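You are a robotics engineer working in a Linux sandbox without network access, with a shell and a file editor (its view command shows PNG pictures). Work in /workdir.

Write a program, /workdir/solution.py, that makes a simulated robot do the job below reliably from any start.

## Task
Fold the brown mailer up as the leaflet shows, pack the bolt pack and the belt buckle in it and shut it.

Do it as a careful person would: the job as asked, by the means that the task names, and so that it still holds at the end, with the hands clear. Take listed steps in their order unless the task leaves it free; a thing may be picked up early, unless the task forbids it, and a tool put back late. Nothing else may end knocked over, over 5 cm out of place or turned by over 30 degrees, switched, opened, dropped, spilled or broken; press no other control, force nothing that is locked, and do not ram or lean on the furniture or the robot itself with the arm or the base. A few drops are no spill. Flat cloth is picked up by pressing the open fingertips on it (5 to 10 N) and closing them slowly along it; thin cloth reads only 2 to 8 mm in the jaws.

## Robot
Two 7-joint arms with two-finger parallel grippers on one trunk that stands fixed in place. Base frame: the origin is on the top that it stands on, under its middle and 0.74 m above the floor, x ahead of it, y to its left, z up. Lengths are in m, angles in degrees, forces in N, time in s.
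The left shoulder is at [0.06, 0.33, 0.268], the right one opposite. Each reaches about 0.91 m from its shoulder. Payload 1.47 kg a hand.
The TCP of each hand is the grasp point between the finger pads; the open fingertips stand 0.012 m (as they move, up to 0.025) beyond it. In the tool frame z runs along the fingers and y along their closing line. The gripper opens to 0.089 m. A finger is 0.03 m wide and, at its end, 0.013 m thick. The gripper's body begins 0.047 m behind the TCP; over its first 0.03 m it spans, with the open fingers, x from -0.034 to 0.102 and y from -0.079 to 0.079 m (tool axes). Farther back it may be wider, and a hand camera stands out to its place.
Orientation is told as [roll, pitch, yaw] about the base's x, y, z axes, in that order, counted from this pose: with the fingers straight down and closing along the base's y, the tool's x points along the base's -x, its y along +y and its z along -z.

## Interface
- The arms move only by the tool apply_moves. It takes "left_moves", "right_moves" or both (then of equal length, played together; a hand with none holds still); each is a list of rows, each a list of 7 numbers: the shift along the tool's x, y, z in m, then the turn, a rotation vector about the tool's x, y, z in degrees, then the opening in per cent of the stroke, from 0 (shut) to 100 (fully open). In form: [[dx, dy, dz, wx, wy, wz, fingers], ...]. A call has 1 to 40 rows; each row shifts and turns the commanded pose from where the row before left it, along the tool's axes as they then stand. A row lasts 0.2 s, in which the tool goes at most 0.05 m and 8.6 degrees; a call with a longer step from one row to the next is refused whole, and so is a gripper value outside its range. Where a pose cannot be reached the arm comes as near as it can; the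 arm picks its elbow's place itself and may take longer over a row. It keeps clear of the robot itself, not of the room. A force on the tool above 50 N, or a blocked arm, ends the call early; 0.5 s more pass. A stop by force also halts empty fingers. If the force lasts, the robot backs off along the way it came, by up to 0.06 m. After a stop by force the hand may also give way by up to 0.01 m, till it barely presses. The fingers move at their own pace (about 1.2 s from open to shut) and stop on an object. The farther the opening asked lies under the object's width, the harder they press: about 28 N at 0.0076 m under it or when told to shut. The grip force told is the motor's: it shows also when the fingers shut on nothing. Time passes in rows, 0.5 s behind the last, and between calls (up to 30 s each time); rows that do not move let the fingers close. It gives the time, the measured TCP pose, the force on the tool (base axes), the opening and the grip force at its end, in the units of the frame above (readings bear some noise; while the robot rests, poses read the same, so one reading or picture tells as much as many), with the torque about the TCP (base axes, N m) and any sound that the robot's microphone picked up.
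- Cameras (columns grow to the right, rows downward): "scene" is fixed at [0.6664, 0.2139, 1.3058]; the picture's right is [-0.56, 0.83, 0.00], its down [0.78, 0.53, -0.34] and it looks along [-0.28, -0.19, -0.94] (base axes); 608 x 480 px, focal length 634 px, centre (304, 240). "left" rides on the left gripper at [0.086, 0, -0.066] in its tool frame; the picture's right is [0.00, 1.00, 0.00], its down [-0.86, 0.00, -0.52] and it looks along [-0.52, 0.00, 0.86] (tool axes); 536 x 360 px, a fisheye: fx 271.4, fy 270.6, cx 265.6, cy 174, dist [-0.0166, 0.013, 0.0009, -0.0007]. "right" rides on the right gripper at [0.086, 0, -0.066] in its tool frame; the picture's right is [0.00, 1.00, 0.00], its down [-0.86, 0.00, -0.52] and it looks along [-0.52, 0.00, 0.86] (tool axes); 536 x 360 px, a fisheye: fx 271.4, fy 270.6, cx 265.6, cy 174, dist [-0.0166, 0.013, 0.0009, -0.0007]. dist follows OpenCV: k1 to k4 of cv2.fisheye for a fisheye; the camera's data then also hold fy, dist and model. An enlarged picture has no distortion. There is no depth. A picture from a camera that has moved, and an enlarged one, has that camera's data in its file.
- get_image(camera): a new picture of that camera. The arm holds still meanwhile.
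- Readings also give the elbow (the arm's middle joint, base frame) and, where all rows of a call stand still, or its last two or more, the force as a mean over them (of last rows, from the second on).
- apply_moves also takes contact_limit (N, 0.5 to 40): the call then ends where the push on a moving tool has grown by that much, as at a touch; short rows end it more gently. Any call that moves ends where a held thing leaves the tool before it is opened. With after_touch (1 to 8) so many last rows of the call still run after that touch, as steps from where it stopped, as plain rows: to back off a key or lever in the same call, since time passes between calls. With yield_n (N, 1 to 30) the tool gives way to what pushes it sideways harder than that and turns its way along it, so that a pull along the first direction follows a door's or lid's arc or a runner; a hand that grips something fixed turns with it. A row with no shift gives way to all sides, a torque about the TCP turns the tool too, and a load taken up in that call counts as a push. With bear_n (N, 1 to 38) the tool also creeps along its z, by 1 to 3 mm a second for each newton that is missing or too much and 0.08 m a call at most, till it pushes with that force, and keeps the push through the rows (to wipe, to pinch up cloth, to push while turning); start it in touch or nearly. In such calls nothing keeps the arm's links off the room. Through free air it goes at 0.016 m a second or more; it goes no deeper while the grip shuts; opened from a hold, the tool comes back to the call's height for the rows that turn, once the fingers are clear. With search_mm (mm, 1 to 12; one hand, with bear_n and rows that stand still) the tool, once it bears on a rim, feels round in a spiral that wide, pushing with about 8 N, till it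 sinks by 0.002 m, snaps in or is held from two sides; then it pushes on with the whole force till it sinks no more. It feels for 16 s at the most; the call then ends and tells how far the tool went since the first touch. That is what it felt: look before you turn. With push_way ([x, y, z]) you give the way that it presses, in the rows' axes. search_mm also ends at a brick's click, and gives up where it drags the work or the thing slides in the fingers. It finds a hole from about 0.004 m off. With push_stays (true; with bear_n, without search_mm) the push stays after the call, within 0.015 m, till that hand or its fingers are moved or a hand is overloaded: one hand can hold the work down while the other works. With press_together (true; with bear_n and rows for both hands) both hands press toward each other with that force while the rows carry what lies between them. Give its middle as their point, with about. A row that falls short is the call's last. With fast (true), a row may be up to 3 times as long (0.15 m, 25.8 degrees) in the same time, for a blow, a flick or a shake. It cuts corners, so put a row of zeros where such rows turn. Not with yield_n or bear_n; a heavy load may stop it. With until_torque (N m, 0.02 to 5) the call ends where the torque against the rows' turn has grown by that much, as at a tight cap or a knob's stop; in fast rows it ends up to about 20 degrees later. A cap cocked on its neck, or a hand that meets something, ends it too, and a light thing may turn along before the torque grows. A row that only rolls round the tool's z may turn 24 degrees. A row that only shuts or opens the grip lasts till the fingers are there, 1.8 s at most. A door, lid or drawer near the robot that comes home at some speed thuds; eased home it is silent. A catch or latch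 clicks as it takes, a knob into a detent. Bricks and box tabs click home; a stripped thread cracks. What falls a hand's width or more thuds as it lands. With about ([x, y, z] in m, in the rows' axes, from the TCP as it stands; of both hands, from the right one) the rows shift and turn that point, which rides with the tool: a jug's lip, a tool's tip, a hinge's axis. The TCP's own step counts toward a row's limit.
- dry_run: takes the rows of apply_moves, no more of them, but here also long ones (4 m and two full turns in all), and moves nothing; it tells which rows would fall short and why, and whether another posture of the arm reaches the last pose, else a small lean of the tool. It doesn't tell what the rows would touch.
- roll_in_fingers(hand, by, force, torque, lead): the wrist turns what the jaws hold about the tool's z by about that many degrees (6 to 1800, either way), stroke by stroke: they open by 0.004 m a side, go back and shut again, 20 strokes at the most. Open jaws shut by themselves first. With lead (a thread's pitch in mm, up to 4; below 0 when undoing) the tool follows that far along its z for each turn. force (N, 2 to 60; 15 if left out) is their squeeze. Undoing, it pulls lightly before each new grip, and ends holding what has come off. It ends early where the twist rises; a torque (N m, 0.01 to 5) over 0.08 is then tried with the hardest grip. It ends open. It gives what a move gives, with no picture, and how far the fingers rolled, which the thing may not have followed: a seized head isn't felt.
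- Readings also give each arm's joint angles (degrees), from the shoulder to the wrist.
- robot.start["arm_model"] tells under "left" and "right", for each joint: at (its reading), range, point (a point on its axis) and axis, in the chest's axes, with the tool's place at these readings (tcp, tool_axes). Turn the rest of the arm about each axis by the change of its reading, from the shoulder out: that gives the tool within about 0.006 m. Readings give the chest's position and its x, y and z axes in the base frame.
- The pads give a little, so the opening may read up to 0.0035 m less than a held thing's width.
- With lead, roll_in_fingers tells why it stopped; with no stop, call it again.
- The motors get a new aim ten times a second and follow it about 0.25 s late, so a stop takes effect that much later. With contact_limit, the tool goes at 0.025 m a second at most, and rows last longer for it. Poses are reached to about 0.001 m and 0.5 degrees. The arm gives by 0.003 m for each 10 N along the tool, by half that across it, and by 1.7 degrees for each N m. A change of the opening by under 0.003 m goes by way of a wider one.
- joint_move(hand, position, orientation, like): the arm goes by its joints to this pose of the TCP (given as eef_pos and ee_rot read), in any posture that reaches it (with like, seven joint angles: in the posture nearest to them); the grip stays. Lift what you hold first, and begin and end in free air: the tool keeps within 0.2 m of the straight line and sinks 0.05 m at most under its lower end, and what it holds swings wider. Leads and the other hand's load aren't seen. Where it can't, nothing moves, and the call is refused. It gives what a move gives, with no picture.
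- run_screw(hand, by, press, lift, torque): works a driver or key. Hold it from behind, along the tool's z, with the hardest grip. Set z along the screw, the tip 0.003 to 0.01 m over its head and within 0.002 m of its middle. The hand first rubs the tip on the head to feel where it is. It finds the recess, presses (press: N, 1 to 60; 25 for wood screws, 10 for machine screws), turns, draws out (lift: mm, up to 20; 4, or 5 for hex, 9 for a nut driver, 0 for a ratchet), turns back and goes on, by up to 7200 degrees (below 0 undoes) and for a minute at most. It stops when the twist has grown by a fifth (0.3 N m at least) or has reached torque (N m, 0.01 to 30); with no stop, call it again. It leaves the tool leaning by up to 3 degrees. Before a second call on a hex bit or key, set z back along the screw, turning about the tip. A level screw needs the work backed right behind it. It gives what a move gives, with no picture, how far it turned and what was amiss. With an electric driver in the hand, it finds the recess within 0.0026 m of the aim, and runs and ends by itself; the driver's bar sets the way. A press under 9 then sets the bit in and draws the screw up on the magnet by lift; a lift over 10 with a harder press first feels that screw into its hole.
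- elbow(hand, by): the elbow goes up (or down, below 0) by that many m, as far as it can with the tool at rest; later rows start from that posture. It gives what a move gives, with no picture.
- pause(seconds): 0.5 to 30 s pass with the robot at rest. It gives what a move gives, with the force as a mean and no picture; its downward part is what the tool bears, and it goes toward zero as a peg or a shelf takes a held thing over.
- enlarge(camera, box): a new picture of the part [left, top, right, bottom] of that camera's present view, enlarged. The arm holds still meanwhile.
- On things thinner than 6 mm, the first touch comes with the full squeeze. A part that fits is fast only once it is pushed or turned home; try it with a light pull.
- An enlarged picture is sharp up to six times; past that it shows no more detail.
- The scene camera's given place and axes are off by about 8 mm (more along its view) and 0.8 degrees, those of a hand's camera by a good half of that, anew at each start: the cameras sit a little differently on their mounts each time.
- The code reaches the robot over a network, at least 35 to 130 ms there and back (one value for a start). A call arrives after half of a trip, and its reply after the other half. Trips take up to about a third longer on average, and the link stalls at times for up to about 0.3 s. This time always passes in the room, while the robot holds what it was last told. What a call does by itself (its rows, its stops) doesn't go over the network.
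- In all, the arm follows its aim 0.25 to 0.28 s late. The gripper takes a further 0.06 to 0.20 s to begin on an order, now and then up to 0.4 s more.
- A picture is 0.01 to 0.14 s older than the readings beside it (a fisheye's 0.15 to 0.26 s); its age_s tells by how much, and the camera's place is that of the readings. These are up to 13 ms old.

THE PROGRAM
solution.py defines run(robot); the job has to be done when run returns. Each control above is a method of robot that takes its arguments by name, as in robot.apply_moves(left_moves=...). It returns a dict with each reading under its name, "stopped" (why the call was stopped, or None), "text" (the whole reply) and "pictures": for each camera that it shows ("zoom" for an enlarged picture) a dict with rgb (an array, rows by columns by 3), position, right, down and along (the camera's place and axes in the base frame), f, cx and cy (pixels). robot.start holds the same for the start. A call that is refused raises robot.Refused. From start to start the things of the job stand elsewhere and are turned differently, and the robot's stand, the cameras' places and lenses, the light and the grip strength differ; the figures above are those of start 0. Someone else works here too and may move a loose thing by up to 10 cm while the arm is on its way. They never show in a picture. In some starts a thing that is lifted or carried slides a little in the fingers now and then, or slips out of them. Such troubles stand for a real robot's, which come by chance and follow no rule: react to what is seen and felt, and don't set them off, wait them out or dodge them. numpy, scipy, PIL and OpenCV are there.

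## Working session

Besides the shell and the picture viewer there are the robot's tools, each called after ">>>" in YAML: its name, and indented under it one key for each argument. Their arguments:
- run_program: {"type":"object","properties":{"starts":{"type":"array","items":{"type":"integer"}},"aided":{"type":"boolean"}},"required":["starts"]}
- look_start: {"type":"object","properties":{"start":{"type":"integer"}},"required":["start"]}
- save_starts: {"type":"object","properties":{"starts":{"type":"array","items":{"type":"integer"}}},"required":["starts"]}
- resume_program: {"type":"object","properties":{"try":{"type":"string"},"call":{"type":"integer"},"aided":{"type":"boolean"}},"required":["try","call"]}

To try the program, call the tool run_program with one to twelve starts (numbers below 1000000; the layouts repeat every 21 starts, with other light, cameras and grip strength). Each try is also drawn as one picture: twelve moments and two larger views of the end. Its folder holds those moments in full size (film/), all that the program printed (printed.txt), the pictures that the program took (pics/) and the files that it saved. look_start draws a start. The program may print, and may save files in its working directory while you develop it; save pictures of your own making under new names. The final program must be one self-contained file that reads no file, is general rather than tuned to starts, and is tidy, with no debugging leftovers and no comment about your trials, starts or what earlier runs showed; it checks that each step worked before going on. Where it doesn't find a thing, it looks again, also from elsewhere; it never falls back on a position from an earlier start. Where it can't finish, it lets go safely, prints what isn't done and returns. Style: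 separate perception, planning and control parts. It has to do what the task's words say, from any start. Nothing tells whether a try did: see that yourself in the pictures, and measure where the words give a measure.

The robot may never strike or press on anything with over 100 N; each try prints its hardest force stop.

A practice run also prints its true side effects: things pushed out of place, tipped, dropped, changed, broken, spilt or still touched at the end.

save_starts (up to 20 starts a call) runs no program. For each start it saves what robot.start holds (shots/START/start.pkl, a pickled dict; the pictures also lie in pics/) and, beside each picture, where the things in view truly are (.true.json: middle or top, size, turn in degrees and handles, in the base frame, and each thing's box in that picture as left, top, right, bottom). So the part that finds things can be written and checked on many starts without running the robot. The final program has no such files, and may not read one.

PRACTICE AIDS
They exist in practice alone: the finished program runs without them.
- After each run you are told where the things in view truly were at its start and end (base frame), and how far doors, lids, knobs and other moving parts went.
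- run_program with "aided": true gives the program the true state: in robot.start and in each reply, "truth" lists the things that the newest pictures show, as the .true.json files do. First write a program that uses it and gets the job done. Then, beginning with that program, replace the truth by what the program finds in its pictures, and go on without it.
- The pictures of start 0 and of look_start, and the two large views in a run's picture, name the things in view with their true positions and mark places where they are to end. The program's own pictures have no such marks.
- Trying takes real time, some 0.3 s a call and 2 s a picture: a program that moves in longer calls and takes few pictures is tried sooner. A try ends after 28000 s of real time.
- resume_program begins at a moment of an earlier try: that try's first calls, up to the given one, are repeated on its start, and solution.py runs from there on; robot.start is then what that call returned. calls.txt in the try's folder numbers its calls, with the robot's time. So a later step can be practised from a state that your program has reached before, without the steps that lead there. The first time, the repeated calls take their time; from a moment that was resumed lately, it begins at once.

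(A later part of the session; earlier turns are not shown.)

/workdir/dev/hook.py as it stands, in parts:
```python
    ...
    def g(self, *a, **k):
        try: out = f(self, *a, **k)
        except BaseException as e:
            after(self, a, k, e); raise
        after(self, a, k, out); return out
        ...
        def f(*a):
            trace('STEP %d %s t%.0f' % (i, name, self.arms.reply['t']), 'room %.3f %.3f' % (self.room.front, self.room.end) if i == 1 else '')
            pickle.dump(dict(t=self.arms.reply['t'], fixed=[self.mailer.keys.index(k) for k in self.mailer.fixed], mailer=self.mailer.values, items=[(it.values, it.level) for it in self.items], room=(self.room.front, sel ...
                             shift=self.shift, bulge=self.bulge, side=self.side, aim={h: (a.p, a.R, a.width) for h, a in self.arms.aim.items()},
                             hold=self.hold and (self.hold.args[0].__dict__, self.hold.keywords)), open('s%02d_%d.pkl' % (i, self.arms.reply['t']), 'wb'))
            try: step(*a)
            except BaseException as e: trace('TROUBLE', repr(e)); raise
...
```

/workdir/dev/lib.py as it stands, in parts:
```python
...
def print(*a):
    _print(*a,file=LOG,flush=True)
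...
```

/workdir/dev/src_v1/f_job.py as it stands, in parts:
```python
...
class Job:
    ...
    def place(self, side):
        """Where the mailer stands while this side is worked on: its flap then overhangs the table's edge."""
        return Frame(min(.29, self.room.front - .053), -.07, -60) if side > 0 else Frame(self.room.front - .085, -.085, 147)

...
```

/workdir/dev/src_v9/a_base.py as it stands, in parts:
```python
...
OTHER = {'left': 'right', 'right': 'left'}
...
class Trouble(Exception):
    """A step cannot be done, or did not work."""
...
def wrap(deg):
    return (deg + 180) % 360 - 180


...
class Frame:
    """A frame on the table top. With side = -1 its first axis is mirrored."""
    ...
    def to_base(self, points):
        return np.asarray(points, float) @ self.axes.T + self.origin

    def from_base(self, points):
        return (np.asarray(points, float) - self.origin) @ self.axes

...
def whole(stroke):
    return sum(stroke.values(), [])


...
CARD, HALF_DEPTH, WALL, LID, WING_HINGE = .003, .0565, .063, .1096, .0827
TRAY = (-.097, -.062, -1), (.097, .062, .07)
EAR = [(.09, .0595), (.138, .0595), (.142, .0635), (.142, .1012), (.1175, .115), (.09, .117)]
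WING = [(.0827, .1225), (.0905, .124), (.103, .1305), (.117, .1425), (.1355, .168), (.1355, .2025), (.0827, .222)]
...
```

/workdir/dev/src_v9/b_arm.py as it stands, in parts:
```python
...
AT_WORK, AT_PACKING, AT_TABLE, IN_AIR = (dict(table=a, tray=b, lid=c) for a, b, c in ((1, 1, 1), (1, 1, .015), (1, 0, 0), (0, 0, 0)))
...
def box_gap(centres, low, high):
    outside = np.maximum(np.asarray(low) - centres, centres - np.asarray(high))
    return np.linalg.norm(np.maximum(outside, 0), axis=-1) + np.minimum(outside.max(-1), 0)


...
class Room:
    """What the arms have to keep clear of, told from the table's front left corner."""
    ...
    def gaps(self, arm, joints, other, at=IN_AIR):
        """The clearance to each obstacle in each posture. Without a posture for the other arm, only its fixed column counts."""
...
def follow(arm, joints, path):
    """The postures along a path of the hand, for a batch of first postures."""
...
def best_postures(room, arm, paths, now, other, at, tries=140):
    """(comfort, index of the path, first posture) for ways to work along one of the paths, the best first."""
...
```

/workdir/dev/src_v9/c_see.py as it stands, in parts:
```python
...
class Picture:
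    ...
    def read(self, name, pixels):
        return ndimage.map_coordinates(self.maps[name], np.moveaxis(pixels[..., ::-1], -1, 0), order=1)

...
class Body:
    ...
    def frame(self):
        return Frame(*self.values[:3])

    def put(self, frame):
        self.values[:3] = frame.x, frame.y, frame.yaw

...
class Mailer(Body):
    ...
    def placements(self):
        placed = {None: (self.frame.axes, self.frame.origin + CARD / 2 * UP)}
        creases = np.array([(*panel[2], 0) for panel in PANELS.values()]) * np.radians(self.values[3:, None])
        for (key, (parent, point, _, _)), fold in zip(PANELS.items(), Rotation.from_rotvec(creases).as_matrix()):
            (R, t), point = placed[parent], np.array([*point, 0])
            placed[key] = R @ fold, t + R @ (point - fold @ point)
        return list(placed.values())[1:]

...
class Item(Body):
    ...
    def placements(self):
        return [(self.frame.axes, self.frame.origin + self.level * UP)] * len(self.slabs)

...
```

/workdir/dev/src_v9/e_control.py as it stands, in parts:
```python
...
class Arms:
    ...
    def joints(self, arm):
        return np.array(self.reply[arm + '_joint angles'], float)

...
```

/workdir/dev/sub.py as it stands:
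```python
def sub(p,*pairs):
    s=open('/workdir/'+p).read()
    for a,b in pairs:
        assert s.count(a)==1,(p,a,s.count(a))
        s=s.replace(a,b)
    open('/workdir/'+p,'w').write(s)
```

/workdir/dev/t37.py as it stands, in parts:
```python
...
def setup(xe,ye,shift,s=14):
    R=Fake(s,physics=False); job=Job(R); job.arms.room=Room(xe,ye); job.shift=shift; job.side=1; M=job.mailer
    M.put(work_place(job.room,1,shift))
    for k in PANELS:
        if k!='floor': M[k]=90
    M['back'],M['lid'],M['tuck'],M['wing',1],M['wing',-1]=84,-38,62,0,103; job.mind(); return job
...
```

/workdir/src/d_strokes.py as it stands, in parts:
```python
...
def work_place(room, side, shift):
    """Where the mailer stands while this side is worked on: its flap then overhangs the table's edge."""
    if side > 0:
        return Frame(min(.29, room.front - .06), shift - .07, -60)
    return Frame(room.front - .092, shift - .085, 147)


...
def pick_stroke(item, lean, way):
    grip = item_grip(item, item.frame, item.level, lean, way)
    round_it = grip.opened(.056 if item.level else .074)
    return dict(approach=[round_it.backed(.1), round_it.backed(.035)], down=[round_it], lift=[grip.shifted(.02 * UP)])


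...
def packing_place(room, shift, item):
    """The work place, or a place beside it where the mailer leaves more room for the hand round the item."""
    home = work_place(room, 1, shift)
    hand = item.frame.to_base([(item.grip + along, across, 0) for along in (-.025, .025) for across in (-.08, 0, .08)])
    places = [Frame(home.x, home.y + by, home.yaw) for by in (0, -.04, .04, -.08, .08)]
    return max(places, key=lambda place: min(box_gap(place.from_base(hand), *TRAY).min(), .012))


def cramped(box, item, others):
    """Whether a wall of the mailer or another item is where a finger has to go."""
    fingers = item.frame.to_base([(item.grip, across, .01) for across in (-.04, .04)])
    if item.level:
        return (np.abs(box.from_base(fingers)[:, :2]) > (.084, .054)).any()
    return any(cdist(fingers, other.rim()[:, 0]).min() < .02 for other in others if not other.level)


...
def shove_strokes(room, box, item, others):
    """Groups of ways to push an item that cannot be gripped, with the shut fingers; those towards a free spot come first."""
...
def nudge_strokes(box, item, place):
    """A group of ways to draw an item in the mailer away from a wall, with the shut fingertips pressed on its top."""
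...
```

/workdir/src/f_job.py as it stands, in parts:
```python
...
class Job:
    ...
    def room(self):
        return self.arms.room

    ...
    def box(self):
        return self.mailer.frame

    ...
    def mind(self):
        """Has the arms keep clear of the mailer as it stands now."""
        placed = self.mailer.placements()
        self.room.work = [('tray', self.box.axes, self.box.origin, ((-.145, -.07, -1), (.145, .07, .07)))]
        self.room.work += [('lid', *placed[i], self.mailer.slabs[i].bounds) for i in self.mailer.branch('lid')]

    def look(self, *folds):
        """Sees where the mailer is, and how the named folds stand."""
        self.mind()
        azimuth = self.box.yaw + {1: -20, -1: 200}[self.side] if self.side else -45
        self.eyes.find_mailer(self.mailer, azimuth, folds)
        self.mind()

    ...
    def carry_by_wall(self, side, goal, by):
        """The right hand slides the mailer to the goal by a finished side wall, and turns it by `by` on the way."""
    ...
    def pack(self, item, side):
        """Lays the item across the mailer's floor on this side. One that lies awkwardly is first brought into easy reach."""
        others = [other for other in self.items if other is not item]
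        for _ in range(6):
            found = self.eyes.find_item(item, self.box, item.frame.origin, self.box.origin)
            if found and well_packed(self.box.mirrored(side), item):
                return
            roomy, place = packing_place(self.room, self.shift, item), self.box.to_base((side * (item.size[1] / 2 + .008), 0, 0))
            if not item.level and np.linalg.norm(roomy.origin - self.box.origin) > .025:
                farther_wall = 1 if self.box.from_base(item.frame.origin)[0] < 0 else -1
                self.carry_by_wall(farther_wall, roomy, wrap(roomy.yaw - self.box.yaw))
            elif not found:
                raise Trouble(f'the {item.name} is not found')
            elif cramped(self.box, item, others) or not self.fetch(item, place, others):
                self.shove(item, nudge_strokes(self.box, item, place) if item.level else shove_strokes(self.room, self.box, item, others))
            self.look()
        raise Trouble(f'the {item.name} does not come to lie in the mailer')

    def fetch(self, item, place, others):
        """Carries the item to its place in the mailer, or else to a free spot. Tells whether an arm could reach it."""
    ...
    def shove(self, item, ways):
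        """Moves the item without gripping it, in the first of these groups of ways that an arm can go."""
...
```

```bash
cd /workdir; cat dev/t38.py; grep -n "locate_item\|def \|^class " dev/fake.py | cut -c1-170
```

```text
# packing dry run with given or random item places
exec(open("/workdir/dev/t37.py").read().split("if __name__")[0]); import io,contextlib
def one(a):
    global locate_item
    (xe,ye),shift,P,B=a; job=setup(xe,ye,shift,14 if ye>.5 else 0); t0=time.time(); buf=io.StringIO()
    for it,v in zip(job.items,(P,B)): it.put(Frame(*v))
    R=job.arms.robot; R.q={'left':np.array([-10,17,60,128,0,80,0.]),'right':np.array([10,-17,-12,128,-4,68,0.])} if 0 else R.q
    locate_item=lambda it,*a:True; Eyes.picture=lambda e,a:None; Arms.feel=lambda *a:None; Job.look=lambda *a:None; Eyes.find_item=lambda *a:True
    def prep(a,arm,*st,**k):
        who=sys._getframe(1).f_code.co_name
        try: o=_prep(a,arm,*st,**k)
        except NoWay:
            print('-'+who[:4]+arm[0],end=' '); raise
        if who=='prepare_past': f=sys._getframe(2).f_locals; print('[%s %d %d %s %.0f]'%(arm[0],f['lean'],f['way'],'box' if f['packed'] else np.round(f['group'][0].origin[:2],2),14) if 'lean' in f else '[SHOVE %s]'%arm[0],end=' ')
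        return o
    Arms.prepare=prep
    with contextlib.redirect_stdout(buf):
        try:
            job.arms.room=Room(.37,.54 if ye>.5 else .49); job.mind(); job.arms.park('right'); job.arms.prepare('left',dict(a=[Frame(0,0,0).hand((.4,.1,.4),UP,U,.08)]),either_way=True,at=IN_AIR); job.arms.room=Room(xe,ye); job.mind(); job.arms.park('left')
            for it,u in zip(job.items,(.03,-.031)): job.pack(it,u); it.level=CARD; print('|',end=' ')
        except Trouble as e: print('FAIL',e)
    return '%s %.2f P%s B%s cpu%.0f '%((xe,ye),shift,np.round(P,2),np.round(B,2),time.time()-t0)+buf.getvalue().strip()[:300]
if __name__=='__main__':
    cases=[]
    for s in eval(sys.argv[1]):
        if s<42:
            r=start(s); g=lambda n:(lambda t:(*t['centre'][:2],t['yaw']) if t else (.2,.38,30))(truth(r,n)); cases.append((CORNER[s%21],0,g('bolt pack'),g('belt buckle')))
        else:
            rng=np.random.default_rng(s); xe,ye=CORNER[rng.integers(21)]
            while 1:
                P=rng.uniform((.08,-.45,0),(xe-.05,-.17,360)); B=rng.uniform((.04,.17,0),(xe-.05,ye-.06,360))
                if np.hypot(P[0]-.06,P[1]+.33)>.11 and np.hypot(B[0]-.06,B[1]-.33)>.11 and box_gap(work_place(Room(xe,ye),1,0).from_base((*P[:2],0)),(-.1,-.06,-1),(.1,.06,1))>.045: break
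            cases.append(((xe,ye),0,P,B))
    for s,o in zip(eval(sys.argv[1]),Pool(2,maxtasksperchild=1).imap(one,cases)): print(s,o,flush=True)
6:def rect(a,b,c,d): return [(a,c),(b,c),(b,d),(a,d)]
20:class Refused(Exception): pass
21:class Fake:
23:    def __init__(s,st,pose=None,ang=None,physics=True,mu=.6,joints=None):
27:        def body(name):
56:    def run(s,T):
84:    def teleport(s,h):
86:    def pose(s,h): b=s.d.body(h); return b.xpos.copy(),b.xmat.reshape(3,3).copy()
87:    def reply(s,stopped):
95:    def apply_moves(s,left_moves=None,right_moves=None,contact_limit=None,bear_n=None,push_stays=False,**kw):
97:        def bear():
126:    def joint_move(s,hand,position,orientation,like):
128:    def pause(s,seconds):
130:    def snap(s): s.film.append((s.d.geom_xpos.copy(),s.d.geom_xmat.copy()))
131:    def draw(s,idx,az=-30,el=30,centre=None,scale=1300,cols=4,size=(320,300)):
```

```bash
cd /workdir; python3 - <<'EOF'
exec(open('/workdir/dev/sub.py').read())
sub('dev/t38.py',("global locate_item","global confirm_item"),("locate_item=lambda it,*a:True","confirm_item=lambda it,*a:True"),("(.03,-.031)","(1,-1)"),
("        if who=='prepare_past'","        if who=='carry_by_wall': print('[SLIDE %d %.2f]'%(sys._getframe(1).f_locals['side'],sys._getframe(1).f_locals['goal'].y),end=' ')\n        if who=='prepare_past'"),
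("        else:\n            rng","""        elif s>=1000:
            rng=np.random.default_rng(s); xe,ye=CORNER[rng.integers(21)]; W=work_place(Room(xe,ye),1,0); P,B=(.22,-.33,20),(.22,.25,40)
            while 1:
                sd=rng.choice((-1,1)); q=W.to_base((sd*rng.uniform(.12,.17),rng.uniform(-.1,.04),0))
                if q[0]<xe-.02: break
            if sd>0: P=(*q[:2],rng.uniform(0,360))
            else: B=(*q[:2],rng.uniform(0,360))
            cases.append(((xe,ye),0,P,B))
        else:
            rng"""))
EOF
export OMP_NUM_THREADS=1 OPENBLAS_NUM_THREADS=1; time python3 dev/t38.py "[0,1,3,5]+list(range(1000,1016))" 2>&1 | cut -c1-260
```

```text
0 (0.37, 0.49) 0.00 P[   0.28   -0.28 -139.  ] B[ 0.25  0.32 23.  ] cpu9 [l 0 1 box 14] | [r 0 1 box 14] |
1 (0.32, 0.39) 0.00 P[   0.2   -0.4 -128. ] B[  0.04   0.19 123.  ] cpu31 [l -20 1 [ 0.26 -0.3 ] 14] [l 0 1 box 14] | [r -20 1 [0.26 0.2 ] 14] [r 0 1 box 14] |
3 (0.32, 0.39) 0.00 P[   0.24   -0.44 -138.  ] B[ 0.11  0.23 22.  ] cpu41 [r 0 1 [ 0.26 -0.3 ] 14] [l 0 1 box 14] | [SHOVE r] [r 0 1 box 14] |
5 (0.37, 0.39) 0.00 P[  0.24  -0.4  102.  ] B[   0.23    0.22 -164.  ] cpu7 [r 0 1 box 14] | [r 0 1 box 14] |
1000 (0.37, 0.44) 0.00 P[ 0.34 -0.22 73.17] B[ 0.22  0.25 40.  ] cpu13 [SLIDE -1 -0.03] FAIL the bolt pack is out of reach
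1001 (0.37, 0.44) 0.00 P[ 2.9000e-01 -2.1000e-01  3.0884e+02] B[ 0.22  0.25 40.  ] cpu13 [SLIDE -1 -0.03] FAIL the bolt pack is out of reach
1002 (0.37, 0.54) 0.00 P[ 0.22 -0.33 20.  ] B[2.3000e-01 5.0000e-02 1.4022e+02] cpu7 [l 0 1 box 14] | [r 0 1 box 14] |
1003 (0.32, 0.39) 0.00 P[ 0.22 -0.33 20.  ] B[1.7000e-01 3.0000e-02 2.3788e+02] cpu24 [l 0 1 box 14] | [SLIDE 1 -0.15] FAIL the belt buckle is out of reach
1004 (0.37, 0.49) 0.00 P[ 0.22 -0.33 20.  ] B[  0.16  -0.   137.04] cpu20 [l 0 1 box 14] | FAIL the belt buckle is out of reach
1005 (0.37, 0.54) 0.00 P[ 0.22 -0.33 20.  ] B[1.5000e-01 4.0000e-02 2.2988e+02] cpu18 [l 0 1 box 14] | [SLIDE 1 -0.15] FAIL the belt buckle is out of reach
1006 (0.37, 0.39) 0.00 P[ 0.22 -0.33 20.  ] B[1.600e-01 3.000e-02 8.553e+01] cpu9 [l 0 1 box 14] | [SLIDE 1 -0.11] [r 0 1 box 14] |
1007 (0.32, 0.39) 0.00 P[ 0.22 -0.33 20.  ] B[1.700e-01 6.000e-02 7.077e+01] cpu13 [l 0 1 box 14] | [SLIDE 1 -0.11] [r 0 1 box 14] |
1008 (0.37, 0.44) 0.00 P[ 0.22 -0.33 20.  ] B[1.5000e-01 3.0000e-02 3.5416e+02] cpu9 [l 0 1 box 14] | [r 0 1 box 14] |
1009 (0.37, 0.49) 0.00 P[ 0.22 -0.33 20.  ] B[  0.14   0.   101.28] cpu20 [l 0 1 box 14] | FAIL the belt buckle is out of reach
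1010 (0.37, 0.54) 0.00 P[ 0.22 -0.33 20.  ] B[2.4000e-01 7.0000e-02 3.5333e+02] cpu15 [l 0 1 box 14] | [SLIDE 1 -0.15] FAIL the belt buckle is out of reach
1011 (0.32, 0.39) 0.00 P[ 0.22 -0.33 20.  ] B[1.300e-01 2.000e-02 2.953e+01] cpu27 [l 0 1 box 14] | [SLIDE 1 -0.15] FAIL the belt buckle is out of reach
1012 (0.37, 0.49) 0.00 P[ 0.22 -0.33 20.  ] B[1.5000e-01 3.0000e-02 3.0974e+02] cpu7 [l 0 1 box 14] | [r 0 1 box 14] |
1013 (0.32, 0.39) 0.00 P[  0.28  -0.24 188.61] B[ 0.22  0.25 40.  ] cpu8 [SLIDE -1 -0.03] FAIL the bolt pack is out of reach
1014 (0.37, 0.54) 0.00 P[ 0.22 -0.33 20.  ] B[2.4000e-01 7.0000e-02 3.5733e+02] cpu9 [l 0 1 box 14] | [SLIDE 1 -0.15] [r 0 -1 box 14] |
1015 (0.37, 0.54) 0.00 P[ 0.22 -0.33 20.  ] B[ 0.21  0.06 33.46] cpu10 [l 0 1 box 14] | [SLIDE 1 -0.15] [r 0 1 box 14] |
real	2m40.203s
user	5m0.252s
sys	0m6.346s
```

```bash
cd /workdir; cat dev/t37.py | head -40; cat > dev/t106.py <<'EOF'
exec(open("/workdir/dev/t37.py").read().split("if __name__")[0])
def test(corner,y,P,k):
    job=setup(*corner,0,0); job.arms.room=Room(*corner); W=work_place(job.room,1,0); job.mailer.put(Frame(W.x,y,W.yaw)); job.mind(); it=job.items[k]; it.put(Frame(*P))
    print(corner,y,P,'in box',job.box.from_base(it.frame.origin).round(2))
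    names=['f%d'%i for i in range(10)]+['htab','table']+[w[0] for w in job.room.work]+['footL','footR','self','self2','other']
    for arm in OTHER:
      for way in(1,-1):
        out=[]
        for lean in (0,20,-20,35,-35):
            p=whole(pick_stroke(it,lean,way)); b=best_postures(job.room,arm,[p],job.arms.joints(arm),None,AT_TABLE)
            if not b: out.append('%d:--'%lean); continue
            sc,_,q=max(b,key=lambda w:w[0]); T=follow(arm,q,p)[0][:,0]; g=job.room.gaps(arm,T,None,AT_TABLE).min(1)
            out.append('%d:%.3f(%s %.3f)'%(lean,sc,names[g.argmin()],g.min()))
        print('  ',arm,way,*out)
test((.37,.44),-.03,(.34,-.22,73),0); test((.37,.44),-.03,(.29,-.21,309),0); test((.32,.39),-.15,(.17,.03,238),1); test((.37,.49),-.07,(.16,0,137),1); test((.37,.54),-.15,(.15,.04,230),1)
EOF
export OMP_NUM_THREADS=1 OPENBLAS_NUM_THREADS=1; python3 dev/t106.py
```

```text
# map of direct packing feasibility
exec(open("/workdir/dev/off.py").read()); exec(open("/workdir/dev/fake.py").read()); import time
from multiprocessing import Pool
def setup(xe,ye,shift,s=14):
    R=Fake(s,physics=False); job=Job(R); job.arms.room=Room(xe,ye); job.shift=shift; job.side=1; M=job.mailer
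    M.put(work_place(job.room,1,shift))
    for k in PANELS:
        if k!='floor': M[k]=90
    M['back'],M['lid'],M['tuck'],M['wing',1],M['wing',-1]=84,-38,62,0,103; job.mind(); return job
def direct(job,item,u):
    out=[]
    for arm in OTHER:
        best=-1
        for way in (1,-1):
            goal=Frame(*job.box.to_base((u,0,0))[:2],job.box.yaw-90*way)
            st=[pick_stroke(item,0,way)|r for r in place_strokes(item,0,way,job.box,goal,True)]
            f=best_postures(job.room,arm,[whole(s) for s in st],job.arms.joints(arm),None,AT_PACKING,tries=60)
            best=max([best]+[c for c,_,_ in f])
            if best>.02: break
        out.append(best)
    return out
def cell(a):
    x,y=a; item=job.items[K]; n=0
    for yaw in range(0,360 if K else 180,60 if K else 45):
        item.put(Frame(x,y,yaw)); n+=max(direct(job,item,(.03,-.031)[K]))>.012
    return n
if __name__=='__main__':
    xe,ye,shift,K=eval(sys.argv[1]); job=setup(xe,ye,shift)
    xs=np.arange(.16,xe-.04,.04); ys=np.arange(-.3,.27,.05)
    G=np.array(Pool(2).map(cell,[(x,y) for x in xs for y in ys])).reshape(len(xs),-1)
    print('y   ',' '.join('%4.0f'%(100*y) for y in ys))
    for x,g in zip(xs,G): print('%.2f'%x,' '.join('%3d%s'%(n,'*' if box_gap(job.box.from_base((x,y,0)),(-.1,-.06,-1),(.1,.2,1))<.1 else ' ') for n,y in zip(g,ys)))
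(0.37, 0.44) -0.03 (0.34, -0.22, 73) in box [ 0.19 -0.05  0.  ]
   left 1 0:-0.004(tray -0.004) 20:-0.020(tray -0.020) -20:-0.003(tray -0.003) 35:-0.049(tray -0.049) -35:--
   left -1 0:-0.004(tray -0.004) 20:-0.014(tray -0.014) -20:-0.003(tray -0.003) 35:-0.020(tray -0.020) -35:--
   right 1 0:-0.004(tray -0.004) 20:-0.020(tray -0.020) -20:-0.003(tray -0.003) 35:-0.049(tray -0.049) -35:-0.002(tray -0.002)
   right -1 0:-0.004(tray -0.004) 20:-0.014(tray -0.014) -20:-0.003(tray -0.003) 35:-0.020(tray -0.020) -35:-0.002(tray -0.002)
(0.37, 0.44) -0.03 (0.29, -0.21, 309) in box [ 0.16 -0.09  0.  ]
   left 1 0:-0.017(tray -0.017) 20:-0.016(tray -0.016) -20:-0.030(tray -0.030) 35:-- -35:-0.036(tray -0.036)
   left -1 0:-0.017(tray -0.017) 20:-0.016(tray -0.016) -20:-0.030(tray -0.030) 35:-- -35:-0.036(tray -0.036)
   right 1 0:-0.017(tray -0.017) 20:-0.016(tray -0.016) -20:-0.030(tray -0.030) 35:-0.015(tray -0.015) -35:-0.036(tray -0.036)
   right -1 0:-0.017(tray -0.017) 20:-0.016(tray -0.016) -20:-0.030(tray -0.030) 35:-0.015(tray -0.015) -35:-0.036(tray -0.036)
(0.32, 0.39) -0.15 (0.17, 0.03, 238) in box [-0.2   0.01  0.  ]
   left 1 0:-0.011(tray -0.011) 20:-0.018(tray -0.017) -20:-0.011(tray -0.011) 35:-0.023(f9 -0.023) -35:-0.011(tray -0.011)
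   left -1 0:-0.011(tray -0.011) 20:-0.018(tray -0.018) -20:-0.011(tray -0.011) 35:-0.023(f9 -0.023) -35:-0.011(tray -0.011)
   right 1 0:-0.011(tray -0.011) 20:-0.018(tray -0.018) -20:-0.011(tray -0.011) 35:-0.023(f9 -0.023) -35:-0.011(tray -0.011)
   right -1 0:-0.011(tray -0.011) 20:-0.018(tray -0.018) -20:-0.011(tray -0.011) 35:-0.023(f9 -0.023) -35:-0.011(tray -0.011)
(0.37, 0.49) -0.07 (0.16, 0, 137) in box [-0.13 -0.08  0.  ]
   left 1 0:-0.009(tray -0.009) 20:-0.013(f9 -0.013) -20:-0.019(tray -0.019) 35:-0.024(f9 -0.024) -35:-0.027(tray -0.027)
   left -1 0:-0.009(tray -0.009) 20:-0.013(f9 -0.013) -20:-0.019(tray -0.019) 35:-0.024(f9 -0.024) -35:-0.039(tray -0.039)
   right 1 0:-0.009(tray -0.009) 20:-0.013(f9 -0.013) -20:-0.019(tray -0.019) 35:-0.024(f9 -0.024) -35:-0.027(tray -0.027)
   right -1 0:-0.009(tray -0.009) 20:-0.013(f9 -0.013) -20:-0.019(tray -0.019) 35:-0.024(f9 -0.024) -35:-0.039(tray -0.039)
(0.37, 0.54) -0.15 (0.15, 0.04, 230) in box [-0.23 -0.03  0.  ]
   left 1 0:-0.006(f9 -0.006) 20:-0.016(f9 -0.016) -20:0.010(f9 0.010) 35:-0.030(f9 -0.030) -35:0.011(f9 0.011)
   left -1 0:0.002(f9 0.002) 20:-0.016(f9 -0.015) -20:0.010(f9 0.010) 35:-0.030(f9 -0.030) -35:0.011(f9 0.011)
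   right 1 0:-0.006(f9 -0.006) 20:-0.016(f9 -0.016) -20:0.010(f9 0.010) 35:-0.030(f9 -0.030) -35:0.011(f9 0.011)
   right -1 0:0.002(f9 0.002) 20:-0.016(f9 -0.016) -20:0.010(f9 0.010) 35:-0.030(f9 -0.030) -35:0.011(f9 0.011)
```

```bash
cd /workdir; python3 - <<'EOF'
exec(open('/workdir/dev/sub.py').read())
sub('src/f_job.py',("""        placed = self.mailer.placements()
        self.room.work = [('tray', self.box.axes, self.box.origin, ((-.145, -.07, -1), (.145, .07, .07)))]
""","""        placed, finished = self.mailer.placements(), ('outer', -1) in self.mailer.fixed
        self.room.work = [('tray', self.box.axes, self.box.origin, TRAY if finished else OPEN_TRAY)]
"""))
sub('src/a_base.py',("TRAY = (-.097, -.062, -1), (.097, .062, .07)\n","TRAY, OPEN_TRAY = ((-.099, -.064, -1), (.099, .064, .07)), ((-.145, -.07, -1), (.145, .07, .07))\n"))
sub('src/d_strokes.py',("box_gap(place.from_base(hand), *TRAY).min(), .012))","box_gap(place.from_base(hand), *TRAY).min(), .02))"))
sub('dev/t37.py',("=84,-38,62,0,103; job.mind()","=84,-38,62,0,96; M.fixed={('outer',1),('outer',-1)}; job.mind()"))
EOF
export OMP_NUM_THREADS=1 OPENBLAS_NUM_THREADS=1; time python3 dev/t38.py "list(range(1000,1024))" 2>&1 | cut -c1-260
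```

```text
1000 (0.37, 0.44) 0.00 P[ 0.34 -0.22 73.17] B[ 0.22  0.25 40.  ] cpu25 [SLIDE -1 -0.03] [SHOVE l] [SLIDE -1 -0.07] [l 0 1 box 14] | [r 0 1 box 14] |
1001 (0.37, 0.44) 0.00 P[  0.29  -0.21 308.84] B[ 0.22  0.25 40.  ] cpu15 [SLIDE -1 0.01] FAIL the bolt pack is out of reach
1002 (0.37, 0.54) 0.00 P[ 0.22 -0.33 20.  ] B[2.3000e-01 5.0000e-02 1.4022e+02] cpu10 [l 0 1 box 14] | [SLIDE 1 -0.11] [r 0 1 box 14] |
1003 (0.32, 0.39) 0.00 P[ 0.22 -0.33 20.  ] B[1.7000e-01 3.0000e-02 2.3788e+02] cpu24 [l 0 1 box 14] | [SLIDE 1 -0.15] FAIL the belt buckle is out of reach
1004 (0.37, 0.49) 0.00 P[ 0.22 -0.33 20.  ] B[  0.16  -0.   137.04] cpu21 [l 0 1 box 14] | FAIL the belt buckle is out of reach
1005 (0.37, 0.54) 0.00 P[ 0.22 -0.33 20.  ] B[1.5000e-01 4.0000e-02 2.2988e+02] cpu25 [l 0 1 box 14] | [SLIDE 1 -0.15] [SHOVE l] [r 0 1 box 14] |
1006 (0.37, 0.39) 0.00 P[ 0.22 -0.33 20.  ] B[1.600e-01 3.000e-02 8.553e+01] cpu9 [l 0 1 box 14] | [SLIDE 1 -0.11] [r 0 1 box 14] |
1007 (0.32, 0.39) 0.00 P[ 0.22 -0.33 20.  ] B[1.700e-01 6.000e-02 7.077e+01] cpu13 [l 0 1 box 14] | [SLIDE 1 -0.11] [r 0 1 box 14] |
1008 (0.37, 0.44) 0.00 P[ 0.22 -0.33 20.  ] B[1.5000e-01 3.0000e-02 3.5416e+02] cpu18 [l 0 1 box 14] | [SLIDE 1 -0.15]   !! kin right [ True] 0.002 [  88.  -61.  -72.  159.  -63.   69. -143.]
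  !! kin right [ True] 0.001 [  87.  -62.  -70.  159.  -61.   71. -144.]
  !! kin right [ True] 0.000 [  87.  -63.  -67.  158.  -59.   73. -144.]
  !! kin right [ True] -0.001 [  87.  -63.  -65.
1009 (0.37, 0.49) 0.00 P[ 0.22 -0.33 20.  ] B[  0.14   0.   101.28] cpu22 [l 0 1 box 14] | [SLIDE 1 -0.11] FAIL the belt buckle is out of reach
1010 (0.37, 0.54) 0.00 P[ 0.22 -0.33 20.  ] B[2.4000e-01 7.0000e-02 3.5333e+02] cpu35 [l 0 1 box 14] | [SLIDE 1 -0.15] [SHOVE r] [SHOVE l] [SLIDE 1 -0.11] [r 0 1 box 14] |
1011 (0.32, 0.39) 0.00 P[ 0.22 -0.33 20.  ] B[1.300e-01 2.000e-02 2.953e+01] cpu27 [l 0 1 box 14] | [SLIDE 1 -0.15] FAIL the belt buckle is out of reach
1012 (0.37, 0.49) 0.00 P[ 0.22 -0.33 20.  ] B[1.5000e-01 3.0000e-02 3.0974e+02] cpu11 [l 0 1 box 14] | [SLIDE 1 -0.11] [r 0 1 box 14] |
1013 (0.32, 0.39) 0.00 P[  0.28  -0.24 188.61] B[ 0.22  0.25 40.  ] cpu33 [SLIDE -1 0.01] [SHOVE r] [SLIDE -1 -0.03] [l 0 -1 [ 0.26 -0.26] 14] [SLIDE -1 -0.07] [l 0 1 box 14] FAIL the bolt pack does not come to lie in the mailer
1014 (0.37, 0.54) 0.00 P[ 0.22 -0.33 20.  ] B[2.4000e-01 7.0000e-02 3.5733e+02] cpu34 [l 0 1 box 14] | [SLIDE 1 -0.15] [SHOVE r] [SHOVE l] [SLIDE 1 -0.11] [r 0 1 box 14] |
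1015 (0.37, 0.54) 0.00 P[ 0.22 -0.33 20.  ] B[ 0.21  0.06 33.46] cpu7 [l 0 1 box 14] | [SLIDE 1 -0.15] FAIL the belt buckle is out of reach
1016 (0.37, 0.49) 0.00 P[ 0.22 -0.33 20.  ] B[1.8000e-01 3.0000e-02 2.0869e+02] cpu18 [l 0 1 box 14] | [SLIDE 1 -0.15] FAIL the belt buckle is out of reach
1017 (0.37, 0.54) 0.00 P[ 0.22 -0.33 20.  ] B[1.9000e-01 2.0000e-02 2.2044e+02] cpu7 [l 0 1 box 14] | [SLIDE 1 -0.15] [r 0 1 box 14] |
1018 (0.37, 0.44) 0.00 P[  0.34  -0.19 174.5 ] B[ 0.22  0.25 40.  ] cpu15 [SLIDE -1 0.01] FAIL the bolt pack is out of reach
1019 (0.37, 0.44) 0.00 P[ 0.22 -0.33 20.  ] B[1.9000e-01 3.0000e-02 2.9835e+02] cpu9 [l 0 1 box 14] | [SLIDE 1 -0.11] [r 0 1 box 14] |
1020 (0.37, 0.54) 0.00 P[ 2.8000e-01 -2.3000e-01  2.5451e+02] B[ 0.22  0.25 40.  ] cpu17 [SLIDE -1 -0.03] [l 0 1 [ 0.29 -0.26] 14] [SLIDE -1 -0.07] [l 0 1 box 14] | [r 0 1 box 14] |
1021 (0.32, 0.39) 0.00 P[ 0.22 -0.33 20.  ] B[ 0.23  0.06 40.64] cpu24 [l 0 1 box 14] | [SLIDE 1 -0.15] FAIL the belt buckle is out of reach
1022 (0.37, 0.44) 0.00 P[ 0.22 -0.33 20.  ] B[1.9000e-01 6.0000e-02 2.3258e+02] cpu10 [l 0 1 box 14] | [SLIDE 1 -0.15]   !! kin right [ True] 0.002 [  88.  -61.  -72.  159.  -63.   69. -143.]
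  !! kin right [ True] 0.001 [  87.  -62.  -70.  159.  -61.   71. -144.]
  !! kin right [ True] 0.000 [  87.  -63.  -67.  158.  -59.   73. -144.]
  !! kin right [ True] -0.001 [  87.  -63.  -65.
1023 (0.37, 0.39) 0.00 P[ 0.22 -0.33 20.  ] B[2.30e-01 9.00e-02 2.69e+02] cpu9 [l 0 1 box 14] | [SLIDE 1 -0.11] [r 0 1 box 14] |
real	3m43.958s
user	7m6.029s
sys	0m7.767s
```

```bash
cd /workdir; python3 - <<'EOF'
s=open('dev/t106.py').read().rsplit('\ntest(',1)[0]
s=s[:s.index('\ntest(')] if '\ntest(' in s else s
s+='''
test((.37,.54),-.15,(.21,.06,33),1); test((.37,.44),.01,(.29,-.21,309),0); test((.37,.44),.01,(.34,-.19,174),0); test((.32,.39),-.15,(.23,.06,40),1); test((.37,.49),-.15,(.18,.03,208),1)
'''
open('dev/t106.py','w').write(s)
EOF
export OMP_NUM_THREADS=1 OPENBLAS_NUM_THREADS=1; python3 dev/t106.py
```

```text
(0.37, 0.54) -0.15 (0.21, 0.06, 33) in box [-0.22  0.04  0.  ]
   left 1 0:0.040(f0 0.040) 20:0.040(tray 0.048) -20:0.040(tray 0.041) 35:0.030(htab 0.030) -35:-0.003(f8 -0.003)
   left -1 0:0.040(f0 0.040) 20:0.040(tray 0.048) -20:0.028(f9 0.028) 35:0.040(tray 0.056) -35:-0.009(f9 -0.009)
   right 1 0:0.040(tray 0.042) 20:0.040(f7 0.040) -20:0.040(tray 0.041) 35:0.030(htab 0.030) -35:-0.003(f8 -0.003)
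   right -1 0:0.040(tray 0.042) 20:0.040(tray 0.048) -20:0.028(f9 0.028) 35:0.040(tray 0.056) -35:-0.009(f9 -0.009)
(0.37, 0.44) 0.01 (0.29, -0.21, 309) in box [ 0.19 -0.11  0.  ]
   left 1 0:0.040(f8 0.060) 20:0.029(htab 0.058) -20:0.040(tray 0.040) 35:-- -35:0.022(tray 0.022)
   left -1 0:0.040(tray 0.049) 20:0.026(tray 0.065) -20:0.040(tray 0.040) 35:-- -35:0.022(tray 0.022)
   right 1 0:0.031(self 0.033) 20:0.040(htab 0.058) -20:0.035(tray 0.040) 35:0.029(htab 0.029) -35:0.022(tray 0.022)
   right -1 0:0.039(tray 0.049) 20:0.040(f7 0.053) -20:0.040(tray 0.040) 35:0.040(htab 0.064) -35:0.022(tray 0.022)
(0.37, 0.44) 0.01 (0.34, -0.19, 174) in box [ 0.2  -0.06  0.  ]
   left 1 0:0.030(tray 0.030) 20:0.017(tray 0.017) -20:0.040(tray 0.044) 35:0.006(tray 0.006) -35:--
   left -1 0:0.030(tray 0.030) 20:0.017(tray 0.017) -20:0.040(tray 0.044) 35:0.006(tray 0.006) -35:--
   right 1 0:0.030(tray 0.030) 20:0.017(tray 0.017) -20:0.040(tray 0.044) 35:0.006(tray 0.006) -35:0.040(lid 0.042)
   right -1 0:0.030(tray 0.030) 20:0.017(tray 0.017) -20:0.040(tray 0.044) 35:0.006(tray 0.006) -35:0.040(lid 0.042)
(0.32, 0.39) -0.15 (0.23, 0.06, 40) in box [-0.2   0.08  0.  ]
   left 1 0:0.034(lid 0.034) 20:0.040(self 0.044) -20:0.029(tray 0.029) 35:0.035(htab 0.035) -35:0.016(tray 0.016)
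   left -1 0:0.034(lid 0.034) 20:0.040(lid 0.045) -20:0.029(tray 0.029) 35:0.040(lid 0.056) -35:0.016(tray 0.016)
   right 1 0:0.034(lid 0.034) 20:0.040(lid 0.045) -20:0.029(tray 0.029) 35:0.035(htab 0.035) -35:0.016(tray 0.016)
   right -1 0:0.034(lid 0.034) 20:0.040(lid 0.045) -20:0.029(tray 0.029) 35:0.040(lid 0.056) -35:0.016(tray 0.016)
(0.37, 0.49) -0.15 (0.18, 0.03, 208) in box [-0.21 -0.01  0.  ]
   left 1 0:-0.013(f9 -0.013) 20:-0.018(f9 -0.018) -20:0.021(f9 0.021) 35:-0.021(f8 -0.021) -35:0.028(tray 0.028)
   left -1 0:0.010(f9 0.010) 20:-0.026(f9 -0.026) -20:0.030(tray 0.030) 35:-0.030(f8 -0.030) -35:0.028(tray 0.028)
   right 1 0:-0.013(f9 -0.013) 20:-0.018(f9 -0.018) -20:0.021(f9 0.021) 35:-0.020(f9 -0.020) -35:0.028(tray 0.028)
   right -1 0:0.010(f9 0.010) 20:-0.026(f9 -0.026) -20:0.030(tray 0.030) 35:-0.024(f9 -0.024) -35:0.028(tray 0.028)
```

```bash
cd /workdir; sed -i 's/Job.look=lambda \*a:None/Job.look=lambda s,*a:s.mind()/' dev/t38.py; export OMP_NUM_THREADS=1 OPENBLAS_NUM_THREADS=1; time python3 dev/t38.py "list(range(1000,1024))" 2>&1 | cut -c1-260
```

```text
1000 (0.37, 0.44) 0.00 P[ 0.34 -0.22 73.17] B[ 0.22  0.25 40.  ] cpu12 [SLIDE -1 -0.03] [l 0 1 box 14] | [SLIDE 1 -0.07] [r 0 1 box 14] |
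1001 (0.37, 0.44) 0.00 P[  0.29  -0.21 308.84] B[ 0.22  0.25 40.  ] cpu14 [SLIDE -1 0.01] [l 0 1 box 14] | [SLIDE 1 -0.07] [r 0 1 box 14] |
1002 (0.37, 0.54) 0.00 P[ 0.22 -0.33 20.  ] B[2.3000e-01 5.0000e-02 1.4022e+02] cpu8 [l 0 1 box 14] | [SLIDE 1 -0.11] [r 0 1 box 14] |
1003 (0.32, 0.39) 0.00 P[ 0.22 -0.33 20.  ] B[1.7000e-01 3.0000e-02 2.3788e+02] cpu37 [l 0 1 box 14] | [SLIDE 1 -0.15] [r -20 1 [0.26 0.12] 14] [SLIDE 1 -0.11] [r 0 1 box 14] |
1004 (0.37, 0.49) 0.00 P[ 0.22 -0.33 20.  ] B[  0.16  -0.   137.04] cpu21 [l 0 1 box 14] | FAIL the belt buckle is out of reach
1005 (0.37, 0.54) 0.00 P[ 0.22 -0.33 20.  ] B[1.5000e-01 4.0000e-02 2.2988e+02] cpu17 [l 0 1 box 14] | [SLIDE 1 -0.15] [r -20 1 [0.21 0.09] 14] [SLIDE 1 -0.11] [r 0 1 box 14] |
1006 (0.37, 0.39) 0.00 P[ 0.22 -0.33 20.  ] B[1.600e-01 3.000e-02 8.553e+01] cpu10 [l 0 1 box 14] | [SLIDE 1 -0.11] [r 0 1 box 14] |
1007 (0.32, 0.39) 0.00 P[ 0.22 -0.33 20.  ] B[1.700e-01 6.000e-02 7.077e+01] cpu15 [l 0 1 box 14] | [SLIDE 1 -0.11] [r 0 1 box 14] |
1008 (0.37, 0.44) 0.00 P[ 0.22 -0.33 20.  ] B[1.5000e-01 3.0000e-02 3.5416e+02] cpu9 [l 0 1 box 14] | [SLIDE 1 -0.15]   !! kin right [ True] 0.002 [  88.  -61.  -72.  159.  -63.   69. -143.]
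  !! kin right [ True] 0.001 [  87.  -62.  -70.  159.  -61.   71. -144.]
  !! kin right [ True] 0.000 [  87.  -63.  -67.  158.  -59.   73. -144.]
  !! kin right [ True] -0.001 [  87.  -63.  -65.
1009 (0.37, 0.49) 0.00 P[ 0.22 -0.33 20.  ] B[  0.14   0.   101.28] cpu21 [l 0 1 box 14] | [SLIDE 1 -0.11] FAIL the belt buckle is out of reach
1010 (0.37, 0.54) 0.00 P[ 0.22 -0.33 20.  ] B[2.4000e-01 7.0000e-02 3.5333e+02] cpu12 [l 0 1 box 14] | [SLIDE 1 -0.15] [r 0 1 box 14] |
1011 (0.32, 0.39) 0.00 P[ 0.22 -0.33 20.  ] B[1.300e-01 2.000e-02 2.953e+01] cpu22 [l 0 1 box 14] | [SLIDE 1 -0.15] [r 20 1 [0.26 0.12] 14] [r 0 1 box 14] |
1012 (0.37, 0.49) 0.00 P[ 0.22 -0.33 20.  ] B[1.5000e-01 3.0000e-02 3.0974e+02] cpu15 [l 0 1 box 14] | [SLIDE 1 -0.11] [r 0 1 box 14] |
1013 (0.32, 0.39) 0.00 P[  0.28  -0.24 188.61] B[ 0.22  0.25 40.  ] cpu33 [SLIDE -1 0.01] [l 0 1 box 14] | [SLIDE 1 -0.07] [l 0 -1 [0.26 0.2 ] 14] [r 0 1 box 14] |
1014 (0.37, 0.54) 0.00 P[ 0.22 -0.33 20.  ] B[2.4000e-01 7.0000e-02 3.5733e+02] cpu11 [l 0 1 box 14] | [SLIDE 1 -0.15] [r 0 1 box 14] |
1015 (0.37, 0.54) 0.00 P[ 0.22 -0.33 20.  ] B[ 0.21  0.06 33.46] cpu10 [l 0 1 box 14] | [SLIDE 1 -0.15] [r 0 1 box 14] |
1016 (0.37, 0.49) 0.00 P[ 0.22 -0.33 20.  ] B[1.8000e-01 3.0000e-02 2.0869e+02] cpu15 [l 0 1 box 14] | [SLIDE 1 -0.15] [r -20 1 [0.29 0.12] 14] [SLIDE 1 -0.11] [r 0 1 box 14] |
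1017 (0.37, 0.54) 0.00 P[ 0.22 -0.33 20.  ] B[1.9000e-01 2.0000e-02 2.2044e+02] cpu10 [l 0 1 box 14] | [SLIDE 1 -0.15] [r 0 1 box 14] |
1018 (0.37, 0.44) 0.00 P[  0.34  -0.19 174.5 ] B[ 0.22  0.25 40.  ] cpu12 [SLIDE -1 0.01] [l 0 1 box 14] | [SLIDE 1 -0.07] [r 0 1 box 14] |
1019 (0.37, 0.44) 0.00 P[ 0.22 -0.33 20.  ] B[1.9000e-01 3.0000e-02 2.9835e+02] cpu8 [l 0 1 box 14] | [SLIDE 1 -0.11] [r 0 1 box 14] |
1020 (0.37, 0.54) 0.00 P[ 2.8000e-01 -2.3000e-01  2.5451e+02] B[ 0.22  0.25 40.  ] cpu8 [SLIDE -1 -0.03] [l 0 1 box 14] | [SLIDE 1 -0.07] [r 0 1 box 14] |
1021 (0.32, 0.39) 0.00 P[ 0.22 -0.33 20.  ] B[ 0.23  0.06 40.64] cpu16 [l 0 1 box 14] | [SLIDE 1 -0.15] [r 0 1 box 14] |
1022 (0.37, 0.44) 0.00 P[ 0.22 -0.33 20.  ] B[1.9000e-01 6.0000e-02 2.3258e+02] cpu9 [l 0 1 box 14] | [SLIDE 1 -0.15]   !! kin right [ True] 0.002 [  88.  -61.  -72.  159.  -63.   69. -143.]
  !! kin right [ True] 0.001 [  87.  -62.  -70.  159.  -61.   71. -144.]
  !! kin right [ True] 0.000 [  87.  -63.  -67.  158.  -59.   73. -144.]
  !! kin right [ True] -0.001 [  87.  -63.  -65.
1023 (0.37, 0.39) 0.00 P[ 0.22 -0.33 20.  ] B[2.30e-01 9.00e-02 2.69e+02] cpu9 [l 0 1 box 14] | [SLIDE 1 -0.11] [r 0 1 box 14] |
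real	3m2.159s
user	5m41.883s
sys	0m9.779s
```

```bash
cd /workdir; python3 - <<'EOF'
exec(open('/workdir/dev/sub.py').read())
sub('src/f_job.py',("""            roomy, place = packing_place(self.room, self.shift, item), self.box.to_base((side * (item.size[1] / 2 + .008), 0, 0))
            if not item.level and np.linalg.norm(roomy.origin - self.box.origin) > .025:
                farther_wall = 1 if self.box.from_base(item.frame.origin)[0] < 0 else -1
                self.carry_by_wall(farther_wall, roomy, wrap(roomy.yaw - self.box.yaw))
            elif not found:
                raise Trouble(f'the {item.name} is not found')
            elif cramped(self.box, item, others) or not self.fetch(item, place, others):
                self.shove(item, nudge_strokes(self.box, item, place) if item.level else shove_strokes(self.room, self.box, item, others))
            self.look()
        raise Trouble(f'the {item.name} does not come to lie in the mailer')
""","""            place = self.box.to_base((side * (item.size[1] / 2 + .008), 0, 0))
            if not found or cramped(self.box, item, others) or not self.fetch(item, place, others):
                roomy = packing_place(self.room, self.shift, item)
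                if not item.level and np.linalg.norm(roomy.origin - self.box.origin) > .025:
                    farther_wall = 1 if self.box.from_base(item.frame.origin)[0] < 0 else -1
                    self.carry_by_wall(farther_wall, roomy, wrap(roomy.yaw - self.box.yaw))
                elif not found:
                    raise Trouble(f'the {item.name} is not found')
                elif item.level:
                    self.shove(item, nudge_strokes(self.box, item, place))
                else:
                    self.shove(item, shove_strokes(self.room, self.box, item, others))
            self.look()
        raise Trouble(f'the {item.name} does not come to lie in the mailer')
"""))
sub('src/d_strokes.py',("box_gap(place.from_base(hand), *TRAY).min(), .02))","box_gap(place.from_base(hand), *TRAY).min(), .04))"))
EOF
export OMP_NUM_THREADS=1 OPENBLAS_NUM_THREADS=1; time python3 dev/t38.py "list(range(21))+[1001,1003,1004,1009,1013,1018]" 2>&1 | cut -c1-260
```

```text
0 (0.37, 0.49) 0.00 P[   0.28   -0.28 -139.  ] B[ 0.25  0.32 23.  ] cpu9 [l 0 1 box 14] | [r 0 1 box 14] |
1 (0.32, 0.39) 0.00 P[   0.2   -0.4 -128. ] B[  0.04   0.19 123.  ] cpu32 [l -20 1 [ 0.26 -0.3 ] 14] [l 0 1 box 14] | [r -20 1 [0.26 0.2 ] 14] [r 0 1 box 14] |
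2 (0.37, 0.44) 0.00 P[ 0.25 -0.38 75.  ] B[ 0.2   0.28 80.  ] cpu24 [r 0 -1 [ 0.29 -0.3 ] 14] [l 0 1 box 14] | [r -50 1 [0.21 0.17] 14] [r 0 1 box 14] |
3 (0.32, 0.39) 0.00 P[   0.24   -0.44 -138.  ] B[ 0.11  0.23 22.  ] cpu41 [r 0 1 [ 0.26 -0.3 ] 14] [l 0 1 box 14] | [SHOVE r] [r 0 1 box 14] |
4 (0.37, 0.44) 0.00 P[  0.15  -0.43 105.  ] B[  0.29   0.34 -45.  ] cpu15 [r -20 -1 [ 0.29 -0.3 ] 14] [l 0 1 box 14] | [r 0 1 box 14] |
5 (0.37, 0.39) 0.00 P[  0.24  -0.4  102.  ] B[   0.23    0.22 -164.  ] cpu7 [r 0 1 box 14] | [r 0 1 box 14] |
6 (0.32, 0.39) 0.00 P[  0.2   -0.39 145.  ] B[ 1.20e-01  2.20e-01 -1.65e+02] cpu68 [r -20 1 [ 0.26 -0.3 ] 14] [l 0 1 box 14] | [SHOVE r] [r -20 1 [0.26 0.2 ] 14] [r 0 1 box 14] |
7 (0.37, 0.44) 0.00 P[ 0.26 -0.31 -1.  ] B[  0.18   0.32 -91.  ] cpu19 [l 0 1 box 14] | [SHOVE l] [r 0 1 box 14] |
8 (0.37, 0.44) 0.00 P[  0.2   -0.33 -33.  ] B[   0.2     0.35 -173.  ] cpu25 [r 20 1 [ 0.29 -0.3 ] 14] [l 0 1 box 14] | [l -35 -1 [0.29 0.2 ] 14] [r 0 1 box 14] |
9 (0.37, 0.54) 0.00 P[  0.2   -0.32 159.  ] B[ 0.27  0.39 89.  ] cpu26 [r -20 -1 [ 0.29 -0.3 ] 14] [l 0 1 box 14] | [l 0 1 [0.29 0.2 ] 14] [r 0 1 box 14] |
10 (0.37, 0.39) 0.00 P[ 0.19 -0.36 16.  ] B[   0.22    0.33 -168.  ] cpu41 [l 20 1 [ 0.29 -0.36] 14]   !! kin right [ True] -0.002 [ 37. -59. -47. 167. -42.  68. -49.]
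[r 0 1 box 14]   !! kin right [ True] -0.002 [ 37. -59. -47. 167. -42.  68. -49.]
  !! kin right [ True] 0.002 [ 54. -54. -57. 169. -51.  60. -80.]
  !! kin right [ True] -0.001 [ 56. -55. -56. 169. -50.  61
11 (0.37, 0.54) 0.00 P[  0.14  -0.24 129.  ] B[  0.18   0.38 -35.  ] cpu31 [SHOVE l] [r -20 1 [ 0.29 -0.3 ] 14] [l 0 1 box 14] | [r 0 1 [0.29 0.2 ] 14] [r 0 1 box 14] |
12 (0.37, 0.54) 0.00 P[ 0.12 -0.2  47.  ] B[  0.22   0.4  142.  ] cpu22 [l 20 1 [ 0.29 -0.3 ] 14] [l 0 1 box 14] | [l 0 -1 [0.29 0.2 ] 14] [r 0 1 box 14] |
13 (0.37, 0.49) 0.00 P[  0.26  -0.26 -48.  ] B[  0.31   0.33 110.  ] cpu8 [l 0 1 box 14] | [l 0 1 box 14] |
14 (0.37, 0.54) 0.00 P[  0.13  -0.21 -74.  ] B[ 0.26  0.38 87.  ] cpu14 [l 0 1 box 14] | [l 0 -1 [0.29 0.2 ] 14] [r 0 1 box 14] |
15 (0.37, 0.49) 0.00 P[ 0.21 -0.37 88.  ] B[   0.26    0.32 -119.  ] cpu13 [r -20 1 [ 0.29 -0.3 ] 14] [l 0 1 box 14] | [r 0 1 box 14] |
16 (0.37, 0.49) 0.00 P[  0.29  -0.34 127.  ] B[  0.25   0.41 -76.  ] cpu15 [l 0 1 box 14] | [r 20 1 [0.21 0.17] 14] [r 0 1 box 14] |
17 (0.37, 0.54) 0.00 P[ 0.29 -0.26 -9.  ] B[  0.19   0.37 -44.  ] cpu17 [l 0 1 box 14] | [r 0 1 [0.29 0.2 ] 14] [r 0 1 box 14] |
18 (0.37, 0.44) 0.00 P[ 0.23 -0.36 60.  ] B[  0.2    0.35 109.  ] cpu44 [l 0 1 box 14] | [SHOVE l] [l 0 1 [0.29 0.2 ] 14] [r 0 1 box 14] |
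19 (0.37, 0.54) 0.00 P[  0.2   -0.29 152.  ] B[0.26 0.36 9.  ] cpu15 [l 0 1 box 14] | [l 0 1 [0.29 0.2 ] 14] [r 0 1 box 14] |
20 (0.37, 0.54) 0.00 P[  0.12  -0.17 -70.  ] B[ 0.2   0.38 30.  ] cpu13 [l 0 1 box 14] | [l 0 1 [0.29 0.2 ] 14] [r 0 1 box 14] |
1001 (0.37, 0.44) 0.00 P[ 2.9000e-01 -2.1000e-01  3.0884e+02] B[ 0.22  0.25 40.  ] cpu10 [l 0 1 box 14] | [r 0 1 box 14] |
1003 (0.32, 0.39) 0.00 P[ 0.22 -0.33 20.  ] B[1.7000e-01 3.0000e-02 2.3788e+02] cpu34 [l 0 1 box 14] | [SLIDE 1 -0.15] [r -20 1 [0.26 0.12] 14] [r 0 1 box 14] |
1004 (0.37, 0.49) 0.00 P[ 0.22 -0.33 20.  ] B[  0.16  -0.   137.04] cpu22 [l 0 1 box 14] | [SLIDE 1 -0.11] [SHOVE l] [r 0 1 box 14] |
1009 (0.37, 0.49) 0.00 P[ 0.22 -0.33 20.  ] B[  0.14   0.   101.28] cpu23 [l 0 1 box 14] | [SLIDE 1 -0.11] FAIL the belt buckle is out of reach
1013 (0.32, 0.39) 0.00 P[  0.28  -0.24 188.61] B[ 0.22  0.25 40.  ] cpu32 [l 0 1 box 14] | [l 0 -1 [0.26 0.2 ] 14] [r 0 1 box 14] |
1018 (0.37, 0.44) 0.00 P[  0.34  -0.19 174.5 ] B[ 0.22  0.25 40.  ] cpu8 [l 0 1 box 14] | [r 0 1 box 14] |
real	5m20.385s
user	10m6.440s
sys	0m12.341s
```

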